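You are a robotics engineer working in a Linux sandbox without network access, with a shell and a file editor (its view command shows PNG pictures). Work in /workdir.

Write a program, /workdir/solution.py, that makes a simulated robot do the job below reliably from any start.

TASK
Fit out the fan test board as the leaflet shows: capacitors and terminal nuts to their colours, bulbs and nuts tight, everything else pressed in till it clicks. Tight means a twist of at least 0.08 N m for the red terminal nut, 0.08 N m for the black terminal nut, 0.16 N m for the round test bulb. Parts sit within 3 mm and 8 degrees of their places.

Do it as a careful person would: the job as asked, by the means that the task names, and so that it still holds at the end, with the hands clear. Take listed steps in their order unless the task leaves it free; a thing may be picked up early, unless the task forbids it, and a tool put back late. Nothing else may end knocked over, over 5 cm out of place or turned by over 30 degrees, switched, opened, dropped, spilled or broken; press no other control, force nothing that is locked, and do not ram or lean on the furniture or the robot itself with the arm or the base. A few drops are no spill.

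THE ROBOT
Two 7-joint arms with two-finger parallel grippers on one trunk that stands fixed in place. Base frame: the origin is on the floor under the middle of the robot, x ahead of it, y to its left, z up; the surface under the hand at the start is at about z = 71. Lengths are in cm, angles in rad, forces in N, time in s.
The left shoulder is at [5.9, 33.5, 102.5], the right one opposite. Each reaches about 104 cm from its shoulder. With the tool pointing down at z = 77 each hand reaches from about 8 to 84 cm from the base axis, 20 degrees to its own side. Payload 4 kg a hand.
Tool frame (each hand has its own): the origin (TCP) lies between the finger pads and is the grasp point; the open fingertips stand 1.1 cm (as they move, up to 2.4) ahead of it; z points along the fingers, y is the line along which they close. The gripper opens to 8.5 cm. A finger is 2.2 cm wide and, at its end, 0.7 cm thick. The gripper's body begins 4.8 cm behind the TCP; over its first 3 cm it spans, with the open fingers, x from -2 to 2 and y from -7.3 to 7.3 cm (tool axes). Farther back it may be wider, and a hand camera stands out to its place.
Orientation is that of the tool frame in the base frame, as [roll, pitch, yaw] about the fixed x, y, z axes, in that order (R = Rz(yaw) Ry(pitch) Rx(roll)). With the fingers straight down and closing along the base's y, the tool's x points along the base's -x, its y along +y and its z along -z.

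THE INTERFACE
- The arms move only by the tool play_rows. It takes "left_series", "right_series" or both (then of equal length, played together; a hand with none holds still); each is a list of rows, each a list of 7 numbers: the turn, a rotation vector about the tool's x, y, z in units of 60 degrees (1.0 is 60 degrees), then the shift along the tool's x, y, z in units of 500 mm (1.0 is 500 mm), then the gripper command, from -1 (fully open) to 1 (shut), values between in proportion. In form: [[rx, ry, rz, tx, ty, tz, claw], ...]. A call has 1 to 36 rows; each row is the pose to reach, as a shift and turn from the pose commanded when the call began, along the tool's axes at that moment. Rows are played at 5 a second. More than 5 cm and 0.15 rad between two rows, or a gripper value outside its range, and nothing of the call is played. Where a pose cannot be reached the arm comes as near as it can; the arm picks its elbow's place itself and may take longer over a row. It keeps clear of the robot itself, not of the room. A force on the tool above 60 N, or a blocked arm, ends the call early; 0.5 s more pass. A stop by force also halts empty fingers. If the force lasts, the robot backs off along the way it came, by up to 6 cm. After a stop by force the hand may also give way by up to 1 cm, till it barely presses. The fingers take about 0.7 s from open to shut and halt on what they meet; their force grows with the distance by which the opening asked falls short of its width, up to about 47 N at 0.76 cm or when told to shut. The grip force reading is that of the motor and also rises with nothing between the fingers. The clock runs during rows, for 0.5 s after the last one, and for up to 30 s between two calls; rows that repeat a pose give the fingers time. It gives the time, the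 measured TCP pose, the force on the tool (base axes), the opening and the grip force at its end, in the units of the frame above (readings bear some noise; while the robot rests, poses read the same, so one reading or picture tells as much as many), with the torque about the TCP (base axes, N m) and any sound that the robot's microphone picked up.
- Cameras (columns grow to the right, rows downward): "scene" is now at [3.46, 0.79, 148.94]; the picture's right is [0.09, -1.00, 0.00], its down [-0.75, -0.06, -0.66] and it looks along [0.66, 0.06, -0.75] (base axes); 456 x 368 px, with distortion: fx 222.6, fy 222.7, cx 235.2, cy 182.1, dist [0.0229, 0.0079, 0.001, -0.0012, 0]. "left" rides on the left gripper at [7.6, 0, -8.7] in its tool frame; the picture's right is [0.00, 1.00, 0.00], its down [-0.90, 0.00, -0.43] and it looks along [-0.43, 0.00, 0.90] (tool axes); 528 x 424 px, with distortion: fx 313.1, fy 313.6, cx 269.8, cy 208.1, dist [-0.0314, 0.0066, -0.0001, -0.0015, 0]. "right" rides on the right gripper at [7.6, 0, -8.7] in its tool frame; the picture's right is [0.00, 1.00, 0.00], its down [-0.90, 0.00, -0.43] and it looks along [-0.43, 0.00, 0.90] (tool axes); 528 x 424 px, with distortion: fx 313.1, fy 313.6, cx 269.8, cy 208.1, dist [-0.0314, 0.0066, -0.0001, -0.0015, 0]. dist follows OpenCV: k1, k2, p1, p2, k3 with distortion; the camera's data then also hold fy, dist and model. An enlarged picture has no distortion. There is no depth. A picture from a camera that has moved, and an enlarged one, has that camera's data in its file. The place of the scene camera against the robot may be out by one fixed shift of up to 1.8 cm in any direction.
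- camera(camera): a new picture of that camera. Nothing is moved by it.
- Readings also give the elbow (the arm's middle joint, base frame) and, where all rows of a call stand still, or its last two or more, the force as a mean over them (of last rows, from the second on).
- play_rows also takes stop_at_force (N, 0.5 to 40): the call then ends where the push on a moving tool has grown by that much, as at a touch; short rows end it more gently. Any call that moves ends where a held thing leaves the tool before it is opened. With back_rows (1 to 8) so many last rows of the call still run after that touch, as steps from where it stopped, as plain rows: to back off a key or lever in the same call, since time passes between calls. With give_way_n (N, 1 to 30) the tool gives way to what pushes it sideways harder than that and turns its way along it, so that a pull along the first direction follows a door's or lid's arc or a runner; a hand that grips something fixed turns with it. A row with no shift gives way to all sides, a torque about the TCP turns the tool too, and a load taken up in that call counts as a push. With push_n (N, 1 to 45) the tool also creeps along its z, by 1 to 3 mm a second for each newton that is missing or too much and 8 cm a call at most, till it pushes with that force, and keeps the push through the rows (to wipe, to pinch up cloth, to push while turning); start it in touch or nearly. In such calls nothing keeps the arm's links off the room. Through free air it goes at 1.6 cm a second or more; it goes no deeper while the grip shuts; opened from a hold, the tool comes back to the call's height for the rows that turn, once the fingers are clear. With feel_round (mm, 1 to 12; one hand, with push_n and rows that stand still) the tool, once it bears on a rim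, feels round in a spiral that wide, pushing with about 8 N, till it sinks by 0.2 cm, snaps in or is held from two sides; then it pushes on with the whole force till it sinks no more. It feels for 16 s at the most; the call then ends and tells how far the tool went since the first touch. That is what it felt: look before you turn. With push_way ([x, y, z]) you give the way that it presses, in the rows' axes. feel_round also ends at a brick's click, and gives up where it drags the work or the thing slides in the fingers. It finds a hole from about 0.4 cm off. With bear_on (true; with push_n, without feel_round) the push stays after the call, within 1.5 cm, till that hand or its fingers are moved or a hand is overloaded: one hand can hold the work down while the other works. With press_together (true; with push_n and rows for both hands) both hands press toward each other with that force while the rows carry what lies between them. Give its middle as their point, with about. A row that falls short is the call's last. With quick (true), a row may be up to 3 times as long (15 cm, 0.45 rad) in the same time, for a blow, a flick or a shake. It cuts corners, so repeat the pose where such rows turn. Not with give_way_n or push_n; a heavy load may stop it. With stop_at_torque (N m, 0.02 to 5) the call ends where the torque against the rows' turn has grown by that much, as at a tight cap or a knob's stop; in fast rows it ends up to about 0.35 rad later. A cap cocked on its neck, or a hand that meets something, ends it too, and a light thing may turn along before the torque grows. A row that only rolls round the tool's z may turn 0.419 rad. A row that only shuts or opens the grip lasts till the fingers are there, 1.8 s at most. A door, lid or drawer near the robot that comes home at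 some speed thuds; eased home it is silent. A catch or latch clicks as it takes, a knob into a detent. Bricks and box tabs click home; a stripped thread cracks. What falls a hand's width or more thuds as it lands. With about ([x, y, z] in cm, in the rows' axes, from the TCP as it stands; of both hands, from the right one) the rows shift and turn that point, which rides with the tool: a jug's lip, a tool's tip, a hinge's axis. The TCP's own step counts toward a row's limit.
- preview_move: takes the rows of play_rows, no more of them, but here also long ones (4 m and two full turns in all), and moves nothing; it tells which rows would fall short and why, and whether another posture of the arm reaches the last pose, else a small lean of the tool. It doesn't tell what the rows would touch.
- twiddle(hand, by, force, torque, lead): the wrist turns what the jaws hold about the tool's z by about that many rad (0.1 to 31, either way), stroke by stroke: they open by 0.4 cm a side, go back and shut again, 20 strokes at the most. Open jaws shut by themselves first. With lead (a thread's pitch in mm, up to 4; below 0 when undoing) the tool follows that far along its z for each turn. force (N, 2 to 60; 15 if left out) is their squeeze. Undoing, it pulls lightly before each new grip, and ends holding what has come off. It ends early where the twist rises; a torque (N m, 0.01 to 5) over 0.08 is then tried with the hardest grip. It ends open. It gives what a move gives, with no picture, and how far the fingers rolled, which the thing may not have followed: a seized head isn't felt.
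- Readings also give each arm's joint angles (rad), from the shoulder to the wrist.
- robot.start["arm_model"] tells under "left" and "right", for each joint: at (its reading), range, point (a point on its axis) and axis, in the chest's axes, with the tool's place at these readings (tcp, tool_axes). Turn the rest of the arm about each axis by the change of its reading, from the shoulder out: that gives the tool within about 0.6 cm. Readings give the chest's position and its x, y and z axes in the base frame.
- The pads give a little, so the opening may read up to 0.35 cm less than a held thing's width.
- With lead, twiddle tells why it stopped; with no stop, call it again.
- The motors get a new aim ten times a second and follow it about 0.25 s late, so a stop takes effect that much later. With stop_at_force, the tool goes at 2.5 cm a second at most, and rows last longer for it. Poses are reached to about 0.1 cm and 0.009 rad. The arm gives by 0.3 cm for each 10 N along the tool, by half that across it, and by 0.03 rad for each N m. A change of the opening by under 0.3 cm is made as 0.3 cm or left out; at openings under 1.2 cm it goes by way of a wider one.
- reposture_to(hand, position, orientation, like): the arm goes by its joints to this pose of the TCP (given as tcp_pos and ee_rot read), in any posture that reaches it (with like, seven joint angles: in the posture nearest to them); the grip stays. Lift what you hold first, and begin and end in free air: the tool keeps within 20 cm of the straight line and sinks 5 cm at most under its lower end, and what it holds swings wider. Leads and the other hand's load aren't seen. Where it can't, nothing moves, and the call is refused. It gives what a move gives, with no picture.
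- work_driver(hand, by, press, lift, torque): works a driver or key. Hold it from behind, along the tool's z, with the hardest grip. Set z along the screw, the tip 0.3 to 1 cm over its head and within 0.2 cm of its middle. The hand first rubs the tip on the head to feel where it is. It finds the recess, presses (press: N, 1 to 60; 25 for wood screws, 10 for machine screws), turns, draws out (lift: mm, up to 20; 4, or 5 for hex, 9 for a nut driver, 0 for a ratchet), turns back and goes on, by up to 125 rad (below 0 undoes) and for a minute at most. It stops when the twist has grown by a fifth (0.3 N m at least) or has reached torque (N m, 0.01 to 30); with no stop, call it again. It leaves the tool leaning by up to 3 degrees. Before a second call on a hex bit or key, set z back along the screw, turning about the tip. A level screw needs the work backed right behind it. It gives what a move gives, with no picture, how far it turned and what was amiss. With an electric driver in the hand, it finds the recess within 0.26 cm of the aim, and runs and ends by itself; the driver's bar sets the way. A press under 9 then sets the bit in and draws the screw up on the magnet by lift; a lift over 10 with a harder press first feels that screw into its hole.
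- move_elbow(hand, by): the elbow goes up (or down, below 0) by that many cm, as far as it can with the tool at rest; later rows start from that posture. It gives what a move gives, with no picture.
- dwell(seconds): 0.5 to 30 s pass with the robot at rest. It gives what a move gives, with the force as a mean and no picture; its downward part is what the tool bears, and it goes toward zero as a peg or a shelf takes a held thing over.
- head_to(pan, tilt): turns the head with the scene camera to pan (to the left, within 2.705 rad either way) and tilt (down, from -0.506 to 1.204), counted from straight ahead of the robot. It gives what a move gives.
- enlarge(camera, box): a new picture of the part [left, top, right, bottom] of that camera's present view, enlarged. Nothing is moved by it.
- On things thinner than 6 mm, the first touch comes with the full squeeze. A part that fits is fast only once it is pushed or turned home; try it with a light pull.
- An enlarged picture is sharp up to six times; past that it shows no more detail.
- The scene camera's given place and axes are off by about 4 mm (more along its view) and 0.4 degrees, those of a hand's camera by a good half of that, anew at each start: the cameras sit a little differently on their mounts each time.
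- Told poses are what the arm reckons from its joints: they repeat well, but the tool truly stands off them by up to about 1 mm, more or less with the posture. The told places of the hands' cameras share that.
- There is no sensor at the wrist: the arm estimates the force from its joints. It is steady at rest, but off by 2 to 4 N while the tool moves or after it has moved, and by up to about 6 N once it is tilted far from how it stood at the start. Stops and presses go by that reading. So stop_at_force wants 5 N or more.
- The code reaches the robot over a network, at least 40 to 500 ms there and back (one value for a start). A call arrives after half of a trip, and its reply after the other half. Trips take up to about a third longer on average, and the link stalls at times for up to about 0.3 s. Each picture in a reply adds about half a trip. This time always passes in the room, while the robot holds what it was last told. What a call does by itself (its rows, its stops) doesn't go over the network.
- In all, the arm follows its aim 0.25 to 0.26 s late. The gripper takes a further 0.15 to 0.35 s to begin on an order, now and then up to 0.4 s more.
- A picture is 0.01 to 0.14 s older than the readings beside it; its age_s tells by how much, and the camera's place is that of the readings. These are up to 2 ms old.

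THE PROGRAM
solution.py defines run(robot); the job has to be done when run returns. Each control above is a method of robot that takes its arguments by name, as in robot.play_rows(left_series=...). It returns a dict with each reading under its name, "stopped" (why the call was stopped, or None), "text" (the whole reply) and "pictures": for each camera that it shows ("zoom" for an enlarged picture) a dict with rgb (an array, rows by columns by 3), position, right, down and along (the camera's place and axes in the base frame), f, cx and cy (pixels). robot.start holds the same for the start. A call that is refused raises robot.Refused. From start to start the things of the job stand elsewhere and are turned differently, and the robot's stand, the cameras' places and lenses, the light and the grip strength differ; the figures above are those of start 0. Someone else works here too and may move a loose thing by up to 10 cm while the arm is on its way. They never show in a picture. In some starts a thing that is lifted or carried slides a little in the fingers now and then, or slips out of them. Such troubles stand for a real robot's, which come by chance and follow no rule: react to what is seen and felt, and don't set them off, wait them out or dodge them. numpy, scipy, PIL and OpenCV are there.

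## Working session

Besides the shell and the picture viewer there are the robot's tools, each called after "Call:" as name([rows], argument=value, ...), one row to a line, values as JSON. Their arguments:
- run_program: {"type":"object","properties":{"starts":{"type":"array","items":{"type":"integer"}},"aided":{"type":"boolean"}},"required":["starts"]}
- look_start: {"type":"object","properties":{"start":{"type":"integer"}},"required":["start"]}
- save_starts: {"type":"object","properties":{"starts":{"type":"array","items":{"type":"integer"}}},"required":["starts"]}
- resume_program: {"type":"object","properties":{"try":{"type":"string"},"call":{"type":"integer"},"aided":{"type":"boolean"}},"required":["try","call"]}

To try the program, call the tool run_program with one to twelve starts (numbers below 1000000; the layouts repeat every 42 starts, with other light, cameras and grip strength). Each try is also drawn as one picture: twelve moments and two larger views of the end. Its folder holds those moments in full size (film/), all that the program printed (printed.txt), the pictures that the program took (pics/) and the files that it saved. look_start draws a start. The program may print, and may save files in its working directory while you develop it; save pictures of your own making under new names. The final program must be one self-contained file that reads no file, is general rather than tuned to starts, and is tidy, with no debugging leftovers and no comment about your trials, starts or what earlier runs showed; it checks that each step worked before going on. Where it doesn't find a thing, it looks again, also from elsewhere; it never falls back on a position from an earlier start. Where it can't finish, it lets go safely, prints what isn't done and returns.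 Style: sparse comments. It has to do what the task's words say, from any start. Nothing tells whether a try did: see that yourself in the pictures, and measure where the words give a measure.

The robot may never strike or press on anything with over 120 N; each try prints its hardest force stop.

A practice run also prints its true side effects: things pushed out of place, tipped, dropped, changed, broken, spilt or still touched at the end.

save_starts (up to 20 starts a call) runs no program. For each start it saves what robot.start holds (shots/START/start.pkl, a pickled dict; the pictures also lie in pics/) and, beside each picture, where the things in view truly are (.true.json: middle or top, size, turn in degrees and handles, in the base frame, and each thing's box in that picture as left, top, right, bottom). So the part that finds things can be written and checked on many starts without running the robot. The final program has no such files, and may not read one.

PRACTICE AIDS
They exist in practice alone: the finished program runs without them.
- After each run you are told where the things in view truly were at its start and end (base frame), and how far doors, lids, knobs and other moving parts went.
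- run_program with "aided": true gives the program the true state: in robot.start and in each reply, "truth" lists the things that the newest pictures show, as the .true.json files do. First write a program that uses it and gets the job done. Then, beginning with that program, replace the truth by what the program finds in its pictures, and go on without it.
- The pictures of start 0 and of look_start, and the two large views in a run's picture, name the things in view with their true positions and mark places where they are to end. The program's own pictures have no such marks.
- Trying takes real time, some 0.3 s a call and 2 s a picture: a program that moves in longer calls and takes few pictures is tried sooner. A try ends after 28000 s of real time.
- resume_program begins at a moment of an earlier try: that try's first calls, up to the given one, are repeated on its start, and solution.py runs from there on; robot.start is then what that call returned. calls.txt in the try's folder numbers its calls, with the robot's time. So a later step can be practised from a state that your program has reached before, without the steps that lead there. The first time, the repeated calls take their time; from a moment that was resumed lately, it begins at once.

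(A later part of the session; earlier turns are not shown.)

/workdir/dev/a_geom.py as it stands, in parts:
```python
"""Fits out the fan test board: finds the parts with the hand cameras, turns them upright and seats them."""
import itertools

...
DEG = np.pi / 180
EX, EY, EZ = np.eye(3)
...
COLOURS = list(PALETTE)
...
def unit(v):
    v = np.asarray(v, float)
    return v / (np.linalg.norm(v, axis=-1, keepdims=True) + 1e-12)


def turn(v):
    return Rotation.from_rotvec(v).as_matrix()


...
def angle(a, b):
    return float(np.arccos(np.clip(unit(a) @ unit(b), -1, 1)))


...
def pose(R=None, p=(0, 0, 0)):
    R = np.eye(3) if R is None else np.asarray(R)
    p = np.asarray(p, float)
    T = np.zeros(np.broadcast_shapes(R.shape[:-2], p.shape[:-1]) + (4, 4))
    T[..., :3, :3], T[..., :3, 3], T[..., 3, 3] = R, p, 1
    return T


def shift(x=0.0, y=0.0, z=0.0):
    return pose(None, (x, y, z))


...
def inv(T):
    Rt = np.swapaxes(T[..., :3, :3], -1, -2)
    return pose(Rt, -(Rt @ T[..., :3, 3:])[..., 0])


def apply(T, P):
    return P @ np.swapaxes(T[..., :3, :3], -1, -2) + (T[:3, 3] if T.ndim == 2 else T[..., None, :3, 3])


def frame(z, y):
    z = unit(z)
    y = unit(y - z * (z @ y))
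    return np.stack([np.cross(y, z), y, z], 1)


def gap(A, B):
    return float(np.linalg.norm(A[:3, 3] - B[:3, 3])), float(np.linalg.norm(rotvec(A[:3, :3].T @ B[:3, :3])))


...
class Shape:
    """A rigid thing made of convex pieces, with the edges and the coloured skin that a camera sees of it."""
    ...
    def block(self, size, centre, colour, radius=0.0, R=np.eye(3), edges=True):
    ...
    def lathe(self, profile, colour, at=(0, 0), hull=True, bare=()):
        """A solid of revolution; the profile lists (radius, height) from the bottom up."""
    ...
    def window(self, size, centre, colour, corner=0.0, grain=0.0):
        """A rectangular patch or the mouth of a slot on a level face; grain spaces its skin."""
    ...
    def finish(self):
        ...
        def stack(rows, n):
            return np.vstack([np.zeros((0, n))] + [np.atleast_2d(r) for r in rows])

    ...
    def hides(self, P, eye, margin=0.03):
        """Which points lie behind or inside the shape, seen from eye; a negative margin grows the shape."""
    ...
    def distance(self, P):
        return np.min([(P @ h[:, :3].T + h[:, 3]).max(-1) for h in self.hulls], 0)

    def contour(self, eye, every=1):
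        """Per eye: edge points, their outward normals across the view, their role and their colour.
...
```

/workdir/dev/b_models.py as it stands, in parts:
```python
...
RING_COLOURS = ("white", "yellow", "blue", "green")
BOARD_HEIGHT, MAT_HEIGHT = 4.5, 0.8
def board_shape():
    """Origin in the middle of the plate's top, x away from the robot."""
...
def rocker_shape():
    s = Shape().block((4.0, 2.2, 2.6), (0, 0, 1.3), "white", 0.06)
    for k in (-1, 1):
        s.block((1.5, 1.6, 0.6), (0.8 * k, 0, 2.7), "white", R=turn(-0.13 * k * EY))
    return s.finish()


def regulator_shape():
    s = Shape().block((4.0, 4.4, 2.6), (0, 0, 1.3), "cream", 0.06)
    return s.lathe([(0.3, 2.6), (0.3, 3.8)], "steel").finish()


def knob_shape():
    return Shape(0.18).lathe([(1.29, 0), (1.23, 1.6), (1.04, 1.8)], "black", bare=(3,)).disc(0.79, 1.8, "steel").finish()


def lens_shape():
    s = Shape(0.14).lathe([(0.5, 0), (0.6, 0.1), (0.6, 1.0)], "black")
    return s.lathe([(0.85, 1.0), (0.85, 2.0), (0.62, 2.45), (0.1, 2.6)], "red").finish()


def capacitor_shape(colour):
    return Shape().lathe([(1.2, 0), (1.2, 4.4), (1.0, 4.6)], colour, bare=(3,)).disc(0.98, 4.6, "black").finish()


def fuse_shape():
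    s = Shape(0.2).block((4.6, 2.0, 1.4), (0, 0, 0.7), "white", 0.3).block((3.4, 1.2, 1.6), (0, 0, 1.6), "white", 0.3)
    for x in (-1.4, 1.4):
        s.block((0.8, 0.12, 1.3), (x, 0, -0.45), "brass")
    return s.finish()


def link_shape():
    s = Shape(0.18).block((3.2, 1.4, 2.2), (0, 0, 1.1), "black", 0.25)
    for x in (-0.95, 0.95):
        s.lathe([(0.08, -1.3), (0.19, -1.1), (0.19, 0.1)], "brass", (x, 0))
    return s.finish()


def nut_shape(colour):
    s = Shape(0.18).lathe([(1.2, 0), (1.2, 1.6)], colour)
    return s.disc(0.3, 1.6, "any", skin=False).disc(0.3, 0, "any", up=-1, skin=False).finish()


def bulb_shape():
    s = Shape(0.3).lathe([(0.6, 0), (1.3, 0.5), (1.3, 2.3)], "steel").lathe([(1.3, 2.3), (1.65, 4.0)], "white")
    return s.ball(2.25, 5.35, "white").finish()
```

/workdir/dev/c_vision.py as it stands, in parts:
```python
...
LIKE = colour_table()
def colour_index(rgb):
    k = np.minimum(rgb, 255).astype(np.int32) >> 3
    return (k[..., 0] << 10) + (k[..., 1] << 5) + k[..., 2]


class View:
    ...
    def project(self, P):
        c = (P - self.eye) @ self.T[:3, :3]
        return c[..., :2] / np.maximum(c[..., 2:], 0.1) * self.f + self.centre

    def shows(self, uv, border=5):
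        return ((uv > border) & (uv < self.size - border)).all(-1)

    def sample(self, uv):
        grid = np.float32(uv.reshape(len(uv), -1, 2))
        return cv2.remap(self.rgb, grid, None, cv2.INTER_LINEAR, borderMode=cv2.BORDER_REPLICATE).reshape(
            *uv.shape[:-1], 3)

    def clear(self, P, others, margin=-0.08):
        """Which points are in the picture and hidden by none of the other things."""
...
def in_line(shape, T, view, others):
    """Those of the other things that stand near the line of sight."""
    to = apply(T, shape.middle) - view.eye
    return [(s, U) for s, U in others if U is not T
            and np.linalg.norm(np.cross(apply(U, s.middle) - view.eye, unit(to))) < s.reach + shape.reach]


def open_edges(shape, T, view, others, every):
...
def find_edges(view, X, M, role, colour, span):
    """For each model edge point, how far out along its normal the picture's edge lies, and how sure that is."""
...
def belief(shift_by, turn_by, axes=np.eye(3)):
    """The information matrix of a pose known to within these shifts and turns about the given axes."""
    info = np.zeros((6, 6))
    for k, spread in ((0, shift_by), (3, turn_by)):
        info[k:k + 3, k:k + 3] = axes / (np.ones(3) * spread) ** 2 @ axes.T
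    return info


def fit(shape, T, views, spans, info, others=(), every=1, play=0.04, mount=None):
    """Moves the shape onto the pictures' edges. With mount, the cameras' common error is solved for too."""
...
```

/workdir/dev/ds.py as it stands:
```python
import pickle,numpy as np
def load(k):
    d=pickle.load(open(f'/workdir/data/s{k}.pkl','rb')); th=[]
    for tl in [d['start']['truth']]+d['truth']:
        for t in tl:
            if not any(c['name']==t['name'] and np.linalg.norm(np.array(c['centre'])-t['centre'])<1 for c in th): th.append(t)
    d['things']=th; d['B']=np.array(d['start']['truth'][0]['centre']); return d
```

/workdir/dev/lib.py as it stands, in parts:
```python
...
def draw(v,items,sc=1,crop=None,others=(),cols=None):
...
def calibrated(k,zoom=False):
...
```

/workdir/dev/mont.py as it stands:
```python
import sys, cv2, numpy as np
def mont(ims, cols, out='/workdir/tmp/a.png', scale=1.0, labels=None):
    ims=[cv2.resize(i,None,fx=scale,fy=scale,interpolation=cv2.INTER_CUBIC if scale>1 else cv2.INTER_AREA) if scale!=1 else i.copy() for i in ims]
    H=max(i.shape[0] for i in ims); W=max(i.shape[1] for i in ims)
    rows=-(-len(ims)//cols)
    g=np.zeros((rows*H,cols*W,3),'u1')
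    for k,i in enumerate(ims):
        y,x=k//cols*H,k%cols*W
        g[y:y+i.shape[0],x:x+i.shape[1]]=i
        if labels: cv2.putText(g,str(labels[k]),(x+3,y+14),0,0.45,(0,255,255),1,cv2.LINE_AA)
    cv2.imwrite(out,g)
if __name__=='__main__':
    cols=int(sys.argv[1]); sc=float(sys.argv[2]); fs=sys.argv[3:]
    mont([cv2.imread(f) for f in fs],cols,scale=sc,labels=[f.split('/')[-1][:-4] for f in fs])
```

View /workdir/tmp/a.png

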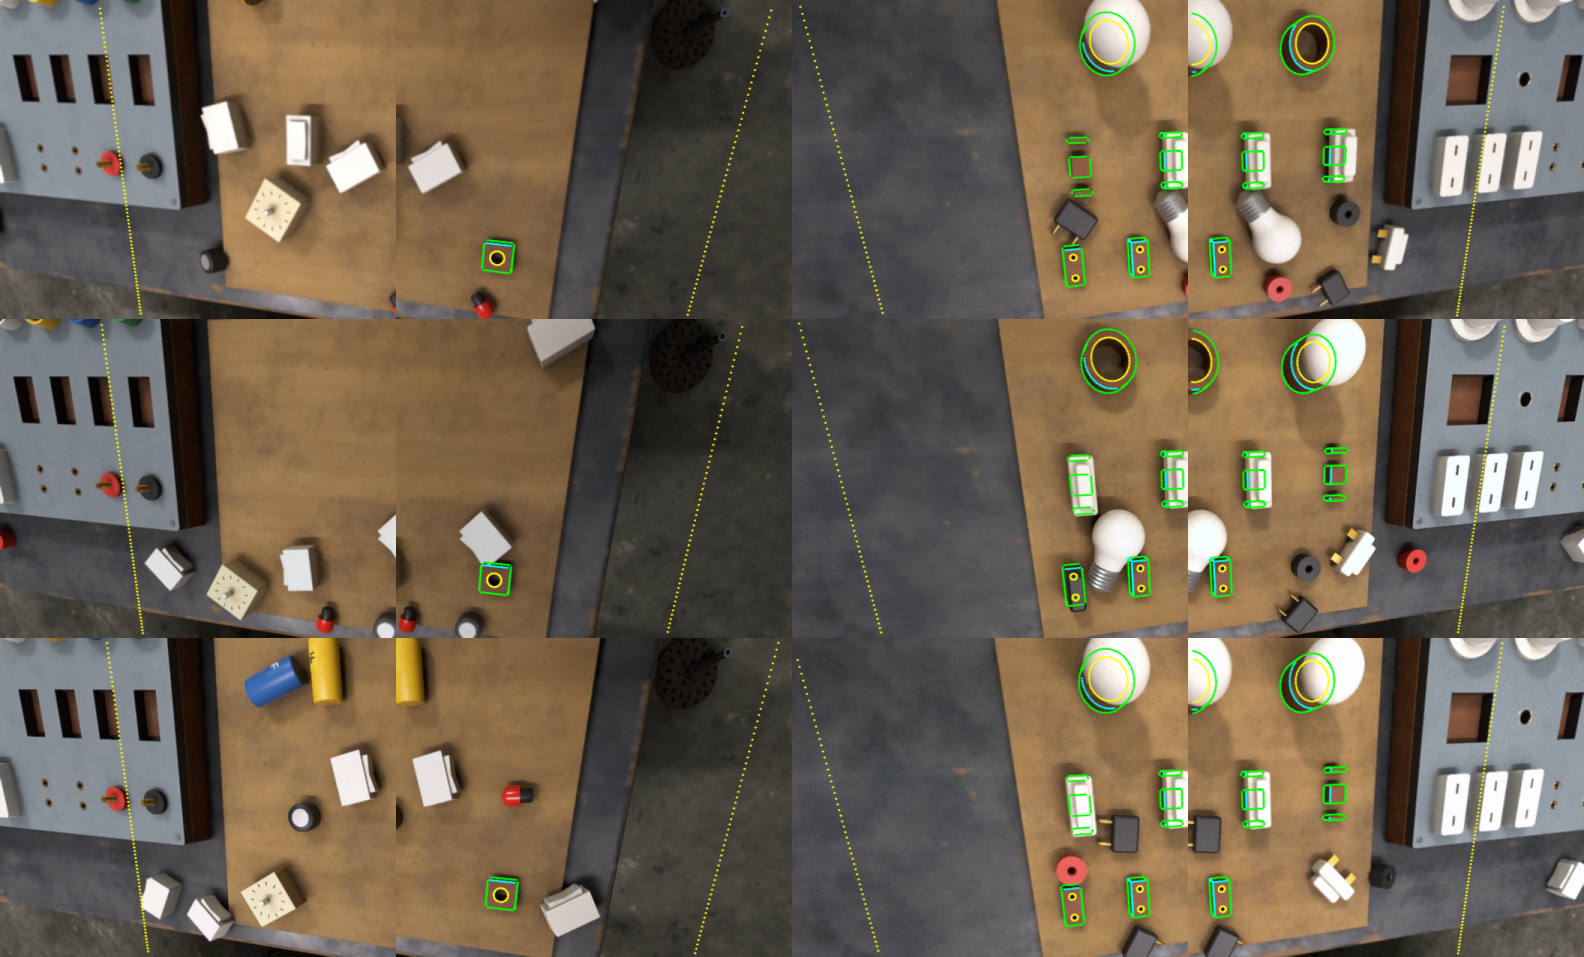

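```bash
cd /workdir; cat >> dev/b_models.py <<'E'


MAT_SIZE = (27.0, 25.5)
HOLDERS = {"lens": [(-7.5, -7.5)], "fuse": [(0.5, -8), (0.5, 0), (0.5, 8)], "link": [(-8, 3.5), (-8, 9.5)],
           "bulb": [(9.5, -5), (9.5, 5)]}


def mat_shape(side):
    """Origin in the middle of the top; the holders stand on it."""
    s = Shape(0.4).block((*MAT_SIZE, MAT_HEIGHT), (0, 0, -MAT_HEIGHT / 2), "any", edges=False)
    s.window(MAT_SIZE, (0, 0, 0), "mat", 0.3, 2.5)
    if side == "right":
        return s.block((2.6, 2.6, 1.05), (*HOLDERS["lens"][0], 0.525), "brown", 0.1).finish()
    for (x, y), (dx, length) in itertools.product(HOLDERS["fuse"], ((-2.12, 0.4), (0, 1.6), (2.12, 0.4))):
        s.block((length, 1.6, 1.3), (x + dx, y, 0.65), "brown", 0.08)
    for at in HOLDERS["link"]:
        s.block((3.4, 1.6, 1.3), (*at, 0.65), "brown", 0.1)
    for at in HOLDERS["bulb"]:
        s.lathe([(1.97, 0), (1.97, 2.0)], "brown", at, bare=(0, 2))
    return s.finish()


def fingertip(opening):
    """How far the fingertips stand ahead of the TCP."""
    return 1.08 + 0.95 * (np.sqrt(5.715 ** 2 - (opening / 2 - 0.49) ** 2) - 4.3)


def hand_boxes(opening):
    """The gripper as boxes (size, centre, axes) in the tool frame, the fingers first."""
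    def bar(a, b, width, thickness):
        a, b = np.array([0, *a]), np.array([0, *b])
        return (width, thickness, np.linalg.norm(b - a) + 0.6 * thickness), (a + b) / 2, frame(b - a, np.cross(b - a, EX))

    h, t, crank, level = opening / 2, fingertip(opening), (8.5 - opening) / 8.5 * 0.8 - 0.12, np.eye(3)
    boxes = []
    for s in (-1, 1):
        heel, knee = (s * (h + 2.57), t - 5.1), (s * (3.06 + 3.17 * np.cos(crank)), 3.17 * np.sin(crank) - 8.36)
        boxes += [((2.2, 0.75, 3.75), (0, s * (h + 0.375), t - 1.875), level),
                  ((1.4, 0.6, 3.95), (0, s * (h + 1.0), t - 2.325), level),
                  bar((s * (h + 0.9), t - 4.2), heel, 2.7, 1.5), bar((s * (h + 0.8), t - 4.5), (s * 1.32, -7.76), 3.9, 1.2),
                  bar(heel, knee, 2.7, 1.4), bar(knee, (s * 3.06, -8.36), 2.0, 1.4)]
    boxes += [((4.0, 7.5, 4), (0, 0, -8.6), level), ((7.2, 7.2, 5), (0, 0, -11.4), level),
              ((8.4, 8.4, 16), (0, 0, -22), level), ((2.6, 2.6, 2.6), (8.2, 0, -9.9), turn(-0.445 * EY)),
              ((4.6, 1.2, 1.0), (5.4, 0, -11.6), turn(-0.5 * EY)), ((4.4, 9.2, 2.6), (6, 0, -15.4), level),
              ((2.2, 3.6, 3.8), (-4.9, 0, -10), level)]
    return [tuple(np.array(v, float) for v in box) for box in boxes]


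@functools.lru_cache(None)
def hand_shape(opening):
    s = Shape()
    for size, centre, R in hand_boxes(opening)[:13]:
        s.block(size, centre, "any", R=R, edges=False)
    return s.finish()


UPRIGHT, ON_SIDE, ON_END, UPSIDE_DOWN = np.eye(3), turn(90 * DEG * EX), turn(90 * DEG * EY), turn(180 * DEG * EX)


class Kind:
    """A sort of part, with the ways it may lie: the usual ones and those after a fall."""

    def __init__(self, name, shape, colour, is_round, usual, fallen, in_holder=None):
        self.name, self.shape, self.colour, self.round = name, shape, COLOURS.index(colour), is_round
        self.family = name.split()[-1]
        self.usual, self.rests, self.in_holder = usual, usual + fallen, in_holder
        self.twins = pose(turn(np.outer(np.arange(0, 360, 15 if is_round else 180) * DEG, EZ)))
        grid = np.stack(np.meshgrid(*[np.arange(a + 0.1, b, 0.25) for a, b in zip(shape.low, shape.high)]), -1)
        self.core = grid[shape.distance(grid) < -0.2]

    def differ(self, A, B):
        """The shift and the turn between two poses, leaving out what makes no difference to the part."""
        turned = angle(A[:3, 2], B[:3, 2]) if self.round else min(gap(A @ S, B)[1] for S in self.twins)
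        return np.linalg.norm(apply(A, self.shape.middle) - apply(B, self.shape.middle)), turned


KINDS = {k.name: k for k in [
    Kind("rocker", rocker_shape(), "white", False, [UPRIGHT, ON_SIDE], [ON_END, UPSIDE_DOWN]),
    Kind("regulator", regulator_shape(), "cream", False, [UPRIGHT], [ON_SIDE, ON_END, turn(148 * DEG * EX)]),
    Kind("knob", knob_shape(), "black", True, [UPRIGHT], [ON_SIDE, UPSIDE_DOWN]),
    Kind("lens", lens_shape(), "red", True, [ON_SIDE], [UPRIGHT], 0.05),
    *[Kind(c + " capacitor", capacitor_shape(c), c, True, [ON_SIDE], [UPRIGHT, UPSIDE_DOWN]) for c in RING_COLOURS],
    Kind("fuse", fuse_shape(), "white", False, [ON_SIDE], [ON_END, UPSIDE_DOWN, turn(48 * DEG * EX)], 1.3),
    Kind("link", link_shape(), "black", False, [ON_SIDE], [ON_END, UPSIDE_DOWN], 1.3),
    *[Kind(c + " nut", nut_shape(c), c, True, [UPRIGHT], [ON_SIDE]) for c in ("red", "black")],
    Kind("bulb", bulb_shape(), "white", True, [turn(79 * DEG * EX)], [], 0.1)]}
BOARD, MATS = board_shape(), {side: mat_shape(side) for side in ("right", "left")}
E
sed -i 's/^import itertools$/import functools\nimport itertools/' dev/a_geom.py
cat >> dev/c_vision.py <<'E'


def judge(shape, T, views, others=(), colour=None):
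    """How well the pictures bear out the shape at this pose, from 0 to 1."""
    edge, skin, spill = np.zeros((3, 2)) + [0, 1e-6]
    details = np.zeros((len(COLOURS), 2))
    for view in views:
        near, eye = in_line(shape, T, view, others), apply(inv(T), view.eye)
        seen = open_edges(shape, T, view, near, 1)
        if seen.sum() < 3:
            continue
        P, M, role, hue = (a[seen] for a in shape.contour(eye))
        X, M = apply(T, P), M @ T[:3, :3].T
        offset, worth, pixel = find_edges(view, X, M, role, hue, 0.1)
        weight = np.where(role == 1, 0.15, 1)
        edge += weight @ (worth ** 0.5 * np.exp(-(offset / (0.07 + 0.5 * pixel)) ** 2)), weight.sum()
        beside = (X + M * (0.15 + 2 * pixel))[(role == 3) & (hue == colour)]
        if len(beside):
            like = LIKE[colour, colour_index(view.sample(view.project(beside)))[:]]
            spill += like.sum(), len(like)
        P, facing = shape.skin[:, :3], (unit(eye - shape.skin[:, :3]) * shape.skin[:, 3:6]).sum(1)
        use = (facing > 0.2) & ~shape.hides(P + unit(eye - P) * 0.1, eye) & view.clear(apply(T, P), near)
        if use.any():
            hue = shape.skin[use, 6].astype(int)
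            like = LIKE[hue, colour_index(view.sample(view.project(apply(T, P[use]))))]
            np.add.at(details, hue, np.c_[like, np.ones(len(like))] * facing[use, None])
    weight = np.sqrt(details[:, 1])
    skin = weight @ (details[:, 0] / (details[:, 1] + 1e-6)) / (weight.sum() + 1e-6)
    return edge[0] / (edge[1] + 5), skin, spill[0] / spill[1], edge[1]


class Cues:
    """Maps of a picture for the search: one for each colour and one for each direction of edge."""

    PAD, BINS = 70, 8

    def __init__(self, view, slack):
        self.view = view
        layers = [LIKE[k, colour_index(view.rgb)] for k in range(len(COLOURS))]
        gx, gy = (cv2.Sobel(view.rgb, cv2.CV_32F, *d, scale=0.25) for d in ((1, 0), (0, 1)))
        xx, xy, yy = (gx * gx).sum(2), (gx * gy).sum(2), (gy * gy).sum(2)
        strength = ((np.sqrt(xx + yy) / (view.rgb.mean(2) + 30) - 0.04) / 0.25).clip(0, 1)
        heading = 0.5 * np.arctan2(2 * xy, xx - yy)
        for k in range(self.BINS):
            layers.append(strength * np.cos(heading - np.float32(k * np.pi / self.BINS)) ** 8)
        free = np.ones(view.rgb.shape[:2], np.uint8)
        for shape, T in view.blinds:
            for corners in shape.corners:
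                if (apply(inv(view.T) @ T, corners)[:, 2] > 1).all():
                    cv2.fillConvexPoly(free, cv2.convexHull(np.int32(view.project(apply(T, corners)))), 0)
        self.free = np.pad(cv2.erode(free, np.ones((5, 5), np.uint8)), self.PAD) > 0
        self.maps = np.stack([np.where(self.free, np.pad(cv2.GaussianBlur(m, (0, 0), slack), self.PAD) * 255, 70)
                              .astype(np.uint8) for m in layers])

    def cells(self, P):
        uv = np.rint(self.view.project(P)).astype(int).clip(-self.PAD, self.view.size + self.PAD - 1) + self.PAD
        return uv[..., 1] * self.free.shape[1] + uv[..., 0]

    def probes(self, shape, R, centre, colour, every):
        """For the shape at centre in each turn R: cells to read, and their weights as edge, skin and surroundings."""
        view = self.view
        eye = (view.eye - centre) @ R + shape.middle
        P, M, role, hue = shape.contour(eye, every)
        skin = shape.skin[::(every + 1) // 2]
        facing = (unit(eye[:, None] - skin[:, :3]) * skin[:, 3:6]).sum(-1).clip(0) * (skin[:, 6] > 0)
        X, beside, on = (centre + (Q - shape.middle) @ R.transpose(0, 2, 1) for Q in (P, P + 0.45 * M, skin[:, :3]))
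        d = view.project(beside) - view.project(X)
        heading = np.rint(np.arctan2(d[..., 1], d[..., 0]) / np.pi * self.BINS).astype(int) % self.BINS
        for Q, layer, weight in ((X, len(COLOURS) + heading, np.array([0, 0.2, 1, 1])[role]),
                                 (on, skin[:, 6].astype(int), facing), (beside, colour, (role == 3) * (hue == colour))):
            weight = weight * view.shows(view.project(Q))
            keep = np.argsort(-weight, 1)[:, :max(1, (weight > 0).sum(1).max())]
            yield (np.take_along_axis(a, keep, 1) for a in (self.cells(Q) + layer * self.free.size, np.float32(weight)))


def scan(shape, colour, R, centres, cues, every, gate=0.0):
    """Scores of the shape for each place of its middle and each turn."""
    scores = np.zeros((len(centres), len(R)), np.float32)
    cells = np.array([c.cells(centres) for c in cues])
    seen = np.array([c.free.take(k) for c, k in zip(cues, cells)])
    like = np.array([c.maps[colour].take(k) for c, k in zip(cues, cells)]) / 255
    likely = np.nonzero((like * seen).sum(0) > gate * np.maximum(seen.sum(0), min(2, len(cues))) - 1e-9)[0]
    tiles = (centres[likely, :2] // 6) @ [1, 1000]
    for tile in np.unique(tiles):
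        i = likely[tiles == tile]
        middle, sums = centres[i].mean(0), np.zeros((2, 3, len(i), len(R)), np.float32)
        for c, cell, counts in zip(cues, cells[:, i], seen[:, i] | (gate == 0)):
            if counts.any():
                for n, (probe, weight) in enumerate(c.probes(shape, R, middle, colour, every)):
                    found = c.maps.take((cell[counts] - c.cells(middle))[:, None, None] + probe, mode="clip")
                    sums[0, n, counts] += np.einsum("nkp,kp->nk", found, weight) / 255
                    sums[1, n, counts] += weight.sum(1)
        edge, skin, spill = sums[0] / (sums[1] + 3)
        scores[i] = edge * skin * (1 - 0.5 * spill)
    return scores


def yaws(step, span=360):
    return turn(np.outer(np.arange(0, span, step) * DEG, EZ))


def guesses(kind, rests, ground, cues, most):
    """The likeliest poses of a part that rests on one of the ground points."""
    shape, found = kind.shape, []
    for rest in rests:
        on_axis = abs(rest[2, 2]) > 0.99
        R = yaws(360 if on_axis and kind.round else 12, 180 if on_axis else 360) @ rest
        centres = ground + EZ * ((shape.middle - shape.points) @ rest[2]).max()
        scores = scan(shape, kind.colour, R, centres, cues, 3, 0.35)
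        apart = np.einsum("aij,bij->ab", R, R) < 1 + 2 * np.cos(40 * DEG)
        for _ in range(most):
            n, k = np.unravel_index(scores.argmax(), scores.shape)
            if scores[n, k] > 0.03:
                found.append((scores[n, k], pose(R[k], centres[n] - R[k] @ shape.middle)))
                scores[np.linalg.norm(centres - centres[n], axis=1) < 1.5] *= apart[k]
    return sorted(found, key=lambda f: -f[0])[:most]
E
cat > tmp/t3.py <<'E'
exec(open('/workdir/dev/lib.py').read())
NAMES={'white rocker module':'rocker','cream regulator module':'regulator','black regulator knob':'knob','red neon lens':'lens','porcelain fuse carrier':'fuse','black shorting link':'link','red terminal nut':'red nut','black terminal nut':'black nut','round test bulb':'bulb',**{c+' test capacitor':c+' capacitor' for c in RING_COLOURS}}
COUNT=dict(rocker=4,fuse=3,link=2,bulb=2)
res={}
for k in map(int,sys.argv[1:]):
    D,C=calibrated(k); t0=time.time()
    for sd,s,names in(('right',-1,list(KINDS)[:8]),('left',1,list(KINDS)[8:])):
        vs=C[sd]; B=C[sd+'B']; M=fit(MATS[sd],B@shift(-6.3,30.5*s,-3.7),vs,(1.5,1,.6,.3,.15),belief((3,3,.02),(.001,.001,.1)),[(BOARD,B)])
        oth=[(BOARD,B),(MATS[sd],M)]
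        cues=[Cues(v,1.0) for v in vs]
        g=np.stack(np.meshgrid(np.arange(-22,22,.25),s*np.arange(-2,48,.25),[-4.5]),-1).reshape(-1,3); g=g[(abs(g[:,0])>11)|(abs(g[:,1])>16)]; g=apply(B,g)
        g[:,2]+=0.8*(0.5-(np.abs(apply(inv(M),g)[:,:2])-np.array(MAT_SIZE)/2).max(1)/1.5).clip(0,1)
        for n in names:
            kd=KINDS[n]; t=time.time(); G=guesses(kd,kd.usual,g,cues,6+4*COUNT.get(n,1)); t1=time.time()-t; out=[]
            if kd.in_holder: G+=[(0,M@shift(*a,kd.in_holder)) for a in HOLDERS[n]]
            for sc,T in G:
                near=[v for v in vs if v.clear(apply(T,kd.shape.middle)[None]+[0,0,1.5],[])[0]]
                U=fit(kd.shape,T,near,(.5,.4,.3,.2,.15,.1),belief((1,1,.5),(.25,.25,.3)),oth,2)
                c=apply(U,kd.shape.middle); tr=[t for t in D['things'] if NAMES.get(t['name'])==n]
                d=min([np.linalg.norm(c-t['centre']) for t in tr]+[99])
                out.append((n,sc,judge(kd.shape,U,near,oth,kd.colour),d,U,len(near)))
            res[k,n]=out
            print(k,n,f'{t1:.1f} {time.time()-t:.1f}s',' | '.join(f'{o[1]:.2f} e{o[2][0]:.2f} s{o[2][1]:.2f} p{o[2][2]:.2f} d{o[3]:.1f}' for o in sorted(out,key=lambda o:-o[2][0]*o[2][1])[:COUNT.get(n,1)+3]))
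    print('total',time.time()-t0)
pickle.dump(res,open('/workdir/tmp/res.pkl','wb'))
E
python3 tmp/t3.py 0 3
```

```text
Traceback (most recent call last):
  File "/workdir/tmp/t3.py", line 14, in <module>
    kd=KINDS[n]; t=time.time(); G=guesses(kd,kd.usual,g,cues,6+4*COUNT.get(n,1)); t1=time.time()-t; out=[]
                                  ~~~~~~~^^^^^^^^^^^^^^^^^^^^^^^^^^^^^^^^^^^^^^^
  File "c_vision", line 267, in guesses
  File "c_vision", line 247, in scan
  File "c_vision", line 230, in probes
TypeError: The numpy boolean negative, the `-` operator, is not supported, use the `~` operator or the logical_not function instead.
```

```bash
cd /workdir; sed -i 's/            weight = weight \* view.shows(view.project(Q))/            weight = np.float32(weight * view.shows(view.project(Q)))/; s/for a in (self.cells(Q) + layer \* self.free.size, np.float32(weight)))/for a in (self.cells(Q) + layer * self.free.size, weight))/' dev/c_vision.py; python3 tmp/t3.py 0 3
```

```text
0 rocker 1.3 2.2s 0.44 e0.71 s0.97 p0.11 d0.2 | 0.44 e0.66 s0.92 p0.11 d0.2 | 0.42 e0.56 s0.90 p0.07 d0.0 | 0.29 e0.55 s0.90 p0.19 d0.1 | 0.43 e0.54 s0.90 p0.20 d0.1 | 0.41 e0.48 s0.95 p0.13 d0.3 | 0.38 e0.48 s0.92 p0.07 d0.3
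0 regulator 0.2 0.7s 0.36 e0.52 s0.77 p0.15 d0.2 | 0.25 e0.35 s0.78 p0.33 d0.5 | 0.08 e0.35 s0.75 p0.19 d0.3 | 0.07 e0.25 s0.58 p0.32 d1.9
0 knob 0.2 0.5s 0.31 e0.51 s0.82 p0.60 d0.1 | 0.08 e0.23 s0.85 p0.68 d39.4 | 0.08 e0.22 s0.92 p0.73 d39.6 | 0.13 e0.21 s0.84 p0.44 d25.4
0 lens 0.0 0.4s 0.28 e0.64 s0.62 p0.10 d0.2 | 0.14 e0.51 s0.64 p0.10 d0.2 | 0.19 e0.45 s0.54 p0.11 d0.7 | 0.19 e0.37 s0.61 p0.11 d0.8
0 white capacitor 0.7 1.0s 0.69 e0.77 s0.97 p0.04 d0.1 | 0.68 e0.76 s0.88 p0.04 d0.1 | 0.30 e0.43 s0.97 p0.46 d27.5 | 0.33 e0.45 s0.85 p0.06 d21.0
0 yellow capacitor 0.4 0.7s 0.45 e0.62 s0.85 p0.14 d0.3 | 0.39 e0.54 s0.67 p0.15 d0.2 | 0.16 e0.39 s0.75 p0.30 d1.0 | 0.19 e0.30 s0.66 p0.17 d1.9
0 blue capacitor 0.0 0.3s 0.44 e0.60 s0.73 p0.08 d0.3 | 0.42 e0.55 s0.66 p0.08 d0.3 | 0.14 e0.26 s0.64 p0.15 d1.8 | 0.14 e0.27 s0.53 p0.19 d1.9
0 green capacitor 0.0 0.3s 0.25 e0.50 s0.59 p0.06 d0.4 | 0.22 e0.46 s0.55 p0.06 d0.4 | 0.11 e0.26 s0.52 p0.18 d1.3 | 0.09 e0.27 s0.46 p0.18 d1.0
0 fuse 0.8 1.4s 0.00 e0.68 s0.86 p0.11 d0.2 | 0.00 e0.62 s0.83 p0.15 d0.2 | 0.17 e0.47 s0.94 p0.52 d28.5 | 0.29 e0.54 s0.74 p0.36 d0.1 | 0.13 e0.43 s0.89 p0.56 d29.0 | 0.12 e0.38 s0.77 p0.75 d37.0
0 link 0.9 1.5s 0.32 e0.61 s0.76 p0.06 d0.0 | 0.30 e0.58 s0.68 p0.34 d0.1 | 0.28 e0.54 s0.69 p0.06 d1.3 | 0.23 e0.42 s0.67 p0.34 d1.4 | 0.14 e0.36 s0.64 p0.45 d10.1
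0 red nut 0.0 0.1s 0.43 e0.70 s0.81 p0.12 d0.1 | 0.04 e0.21 s0.37 p0.34 d1.6
0 black nut 0.2 0.5s 0.44 e0.77 s0.82 p0.08 d99.0 | 0.22 e0.39 s0.87 p0.16 d99.0 | 0.13 e0.33 s0.88 p0.67 d99.0 | 0.21 e0.34 s0.82 p0.36 d99.0
0 bulb 0.7 1.1s 0.00 e0.71 s0.95 p0.11 d99.0 | 0.38 e0.53 s0.92 p0.08 d99.0 | 0.15 e0.36 s0.87 p0.51 d99.0 | 0.21 e0.33 s0.93 p0.17 d99.0 | 0.16 e0.34 s0.89 p0.64 d99.0
total 13.05025863647461
3 rocker 1.1 2.1s 0.46 e0.72 s0.96 p0.08 d0.1 | 0.46 e0.66 s0.94 p0.08 d0.1 | 0.42 e0.64 s0.91 p0.08 d0.0 | 0.42 e0.59 s0.91 p0.08 d0.0 | 0.38 e0.53 s0.91 p0.04 d0.4 | 0.41 e0.49 s0.93 p0.06 d0.4 | 0.30 e0.45 s0.96 p0.24 d0.3
3 regulator 0.2 0.6s 0.22 e0.52 s0.60 p0.08 d0.1 | 0.22 e0.34 s0.61 p0.14 d0.3 | 0.10 e0.21 s0.61 p0.18 d1.6 | 0.10 e0.21 s0.59 p0.16 d1.3
3 knob 0.2 0.5s 0.29 e0.67 s0.77 p0.09 d0.1 | 0.08 e0.21 s0.78 p0.67 d30.7 | 0.10 e0.21 s0.75 p0.59 d22.3 | 0.08 e0.17 s0.93 p0.68 d17.8
3 lens 0.0 0.4s 0.30 e0.58 s0.67 p0.11 d0.1 | 0.16 e0.36 s0.52 p0.11 d0.5 | 0.17 e0.41 s0.46 p0.11 d0.6 | 0.20 e0.32 s0.57 p0.11 d0.5
3 white capacitor 0.5 0.8s 0.52 e0.74 s0.94 p0.05 d0.0 | 0.59 e0.72 s0.91 p0.05 d0.1 | 0.30 e0.41 s0.98 p0.44 d22.7 | 0.28 e0.40 s0.98 p0.42 d22.4
3 yellow capacitor 0.5 0.9s 0.44 e0.49 s0.94 p0.36 d0.2 | 0.40 e0.44 s0.81 p0.36 d0.2 | 0.17 e0.27 s0.73 p0.42 d1.8 | 0.18 e0.25 s0.75 p0.42 d2.2
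3 blue capacitor 0.0 0.2s 0.45 e0.59 s0.83 p0.07 d0.2 | 0.41 e0.53 s0.64 p0.07 d0.2 | 0.16 e0.32 s0.60 p0.15 d1.7 | 0.13 e0.27 s0.63 p0.22 d1.4
3 green capacitor 0.0 0.3s 0.27 e0.57 s0.67 p0.07 d0.1 | 0.31 e0.58 s0.63 p0.07 d0.1 | 0.14 e0.40 s0.68 p0.21 d1.8 | 0.11 e0.33 s0.51 p0.22 d1.6
3 fuse 0.7 1.3s 0.00 e0.65 s0.82 p0.09 d0.1 | 0.34 e0.60 s0.81 p0.16 d0.1 | 0.28 e0.53 s0.72 p0.37 d0.1 | 0.13 e0.39 s0.79 p0.76 d37.5 | 0.13 e0.39 s0.79 p0.76 d39.6 | 0.22 e0.38 s0.66 p0.09 d0.1
3 link 0.8 1.3s 0.34 e0.63 s0.74 p0.07 d0.2 | 0.35 e0.64 s0.70 p0.07 d0.1 | 0.30 e0.48 s0.71 p0.07 d1.4 | 0.29 e0.45 s0.68 p0.06 d1.2 | 0.15 e0.33 s0.56 p0.23 d0.2
3 red nut 0.0 0.1s 0.53 e0.73 s0.81 p0.07 d99.0
3 black nut 0.1 0.4s 0.49 e0.82 s0.82 p0.05 d99.0 | 0.23 e0.37 s0.86 p0.19 d99.0 | 0.21 e0.35 s0.84 p0.30 d99.0 | 0.13 e0.34 s0.81 p0.27 d99.0
3 bulb 0.6 0.8s 0.00 e0.80 s0.95 p0.08 d99.0 | 0.00 e0.69 s0.94 p0.08 d99.0 | 0.15 e0.35 s0.95 p0.34 d99.0 | 0.14 e0.36 s0.90 p0.58 d99.0 | 0.24 e0.31 s0.96 p0.30 d99.0
total 12.00636100769043
```

```bash
cd /workdir; python3 tmp/t3.py 1 2 4 5 6 9 13 15 > tmp/o1.txt; cat > tmp/t4.py <<'E'
exec(open('/workdir/dev/lib.py').read())
import collections
res=pickle.load(open('/workdir/tmp/res.pkl','rb'))
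cols=collections.defaultdict(list); offs=collections.defaultdict(list); ims=[]
for k in sorted({k for k,_ in res}):
    D,C=calibrated(k); _,Z=calibrated(k,True)
    for n in KINDS:
        kd=KINDS[n]; sh=kd.shape; sd='right' if list(KINDS).index(n)<8 else 'left'; B=C[sd+'B']
        o=max(res[k,n],key=lambda o:o[2][0]*o[2][1]); T=o[4]
        for tag,vs in(('raw',C[sd]),('zoom',Z[sd])):
            vs=[v for v in vs if v.clear(apply(T,sh.middle)[None]+[0,0,1.5],[])[0]]
            T=fit(sh,T,vs,(.2,.15,.1),belief((1,1,.5),(.25,.25,.3)),[(BOARD,B)])
            for v in vs:
                eye=apply(inv(T),v.eye); seen=open_edges(sh,T,v,[(BOARD,B)],1)
                if seen.sum()<5: continue
                P,M,role,hue=(a[seen] for a in sh.contour(eye)); off,w,px=find_edges(v,apply(T,P),M@T[:3,:3].T,role,hue,.15)
                offs[n,tag].append(np.c_[off,w][role==3])
                if tag=='raw': continue
                P=sh.skin[:,:3]; use=((unit(eye-P)*sh.skin[:,3:6]).sum(1)>.3)&~sh.hides(P+unit(eye-P)*.1,eye)&v.clear(apply(T,P),[(BOARD,B)])
                if use.any():
                    rgb=v.sample(v.project(apply(T,P[use]))[:,None])[:,0]
                    for h in set(sh.skin[use,6]): cols[n,COLOURS[int(h)]].append(rgb[sh.skin[use,6]==h])
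        if k in(1,4,6): ims.append(draw(vs[0],[(sh,T)],200,(apply(T,sh.middle),sh.reach+.6)))
for key,c in cols.items():
    c=np.vstack(c)+10; f=lambda a:np.percentile(a,[10,50,90])
    print(key,f(np.log(c[:,0]/c[:,1])),f(np.log(c[:,1]/c[:,2])),f(c.mean(1)-10).round())
for key,c in offs.items():
    c=np.vstack(c); print(key,np.percentile(c[c[:,1]>.2,0],[16,50,84]).round(3).tolist(),c[:,1].mean().round(2),end='\n' if key[1]=='zoom' else ' ')
mont(ims,8)
E
python3 tmp/t4.py
```

```text
('rocker', 'white') [0.01 0.04 0.09] [0.01 0.03 0.1 ] [118. 196. 251.]
('regulator', 'steel') [0.01 0.04 0.1 ] [0.   0.03 0.21] [114. 179. 235.]
('regulator', 'cream') [0.04 0.07 0.2 ] [0.14 0.17 0.35] [ 65. 191. 235.]
('knob', 'steel') [-0.01  0.04  0.05] [-0.02  0.01  0.03] [124. 164. 255.]
('knob', 'black') [0.04 0.13 0.23] [-0.01  0.1   0.3 ] [22. 40. 73.]
('lens', 'black') [0.05 0.18 0.59] [-0.02  0.07  0.31] [22. 37. 67.]
('lens', 'red') [0.77 1.27 1.5 ] [0.12 0.37 0.5 ] [ 50.  79. 110.]
('white capacitor', 'white') [0.01 0.04 0.09] [0.01 0.04 0.09] [ 82. 196. 252.]
('yellow capacitor', 'yellow') [0.17 0.23 0.27] [0.8  1.2  1.41] [ 57. 123. 169.]
('blue capacitor', 'blue') [-0.54 -0.4  -0.02] [-0.51 -0.45 -0.13] [ 52.  91. 131.]
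('green capacitor', 'green') [-0.64 -0.54 -0.27] [0.28 0.48 0.53] [ 38.  74. 111.]
('fuse', 'brass') [0.11 0.25 0.31] [0.27 0.75 0.84] [ 62. 104. 178.]
('fuse', 'white') [-0.    0.05  0.16] [0.01 0.05 0.19] [101. 213. 252.]
('link', 'brass') [0.11 0.22 0.33] [0.21 0.45 0.73] [ 32.  71. 144.]
('link', 'black') [0.01 0.04 0.22] [-0.03 -0.01  0.25] [26. 59. 93.]
('red nut', 'red') [0.77 0.97 1.37] [0.04 0.1  0.33] [ 23. 111. 136.]
('black nut', 'black') [0.03 0.05 0.21] [-0.03 -0.02  0.23] [ 7. 56. 95.]
('bulb', 'steel') [0.03 0.11 0.39] [0.02 0.08 0.33] [ 49.  74. 130.]
('bulb', 'white') [0.   0.04 0.08] [0.   0.03 0.07] [165. 220. 253.]
('blue capacitor', 'black') [0.   0.1  0.15] [-0.2   0.04  0.16] [21. 31. 54.]
('green capacitor', 'black') [0.08 0.1  0.11] [0.08 0.09 0.12] [29. 31. 32.]
('rocker', 'raw') [-0.081, -0.012, 0.025] 0.89 ('rocker', 'zoom') [-0.059, -0.009, 0.017] 0.82
('regulator', 'raw') [-0.079, -0.009, 0.028] 0.47 ('regulator', 'zoom') [-0.05, -0.005, 0.02] 0.59
('knob', 'raw') [-0.009, 0.023, 0.069] 0.74 ('knob', 'zoom') [-0.013, 0.011, 0.04] 0.73
('lens', 'raw') [-0.115, -0.032, 0.014] 0.76 ('lens', 'zoom') [-0.081, -0.028, 0.008] 0.73
('white capacitor', 'raw') [-0.132, -0.031, 0.011] 0.87 ('white capacitor', 'zoom') [-0.055, -0.01, 0.016] 0.81
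('yellow capacitor', 'raw') [-0.138, -0.031, 0.006] 0.83 ('yellow capacitor', 'zoom') [-0.068, -0.008, 0.021] 0.86
('blue capacitor', 'raw') [-0.113, -0.031, 0.007] 0.76 ('blue capacitor', 'zoom') [-0.062, -0.015, 0.009] 0.74
('green capacitor', 'raw') [-0.137, -0.025, 0.015] 0.78 ('green capacitor', 'zoom') [-0.068, -0.011, 0.016] 0.79
('fuse', 'raw') [-0.099, -0.017, 0.021] 0.82 ('fuse', 'zoom') [-0.066, -0.013, 0.016] 0.78
('link', 'raw') [-0.056, 0.008, 0.082] 0.67 ('link', 'zoom') [-0.067, -0.008, 0.043] 0.66
('red nut', 'raw') [-0.051, 0.02, 0.049] 0.82 ('red nut', 'zoom') [-0.01, 0.029, 0.062] 0.81
('black nut', 'raw') [-0.007, 0.027, 0.083] 0.72 ('black nut', 'zoom') [-0.007, 0.023, 0.07] 0.68
('bulb', 'raw') [-0.128, -0.033, 0.015] 0.83 ('bulb', 'zoom') [-0.084, -0.018, 0.011] 0.81
```

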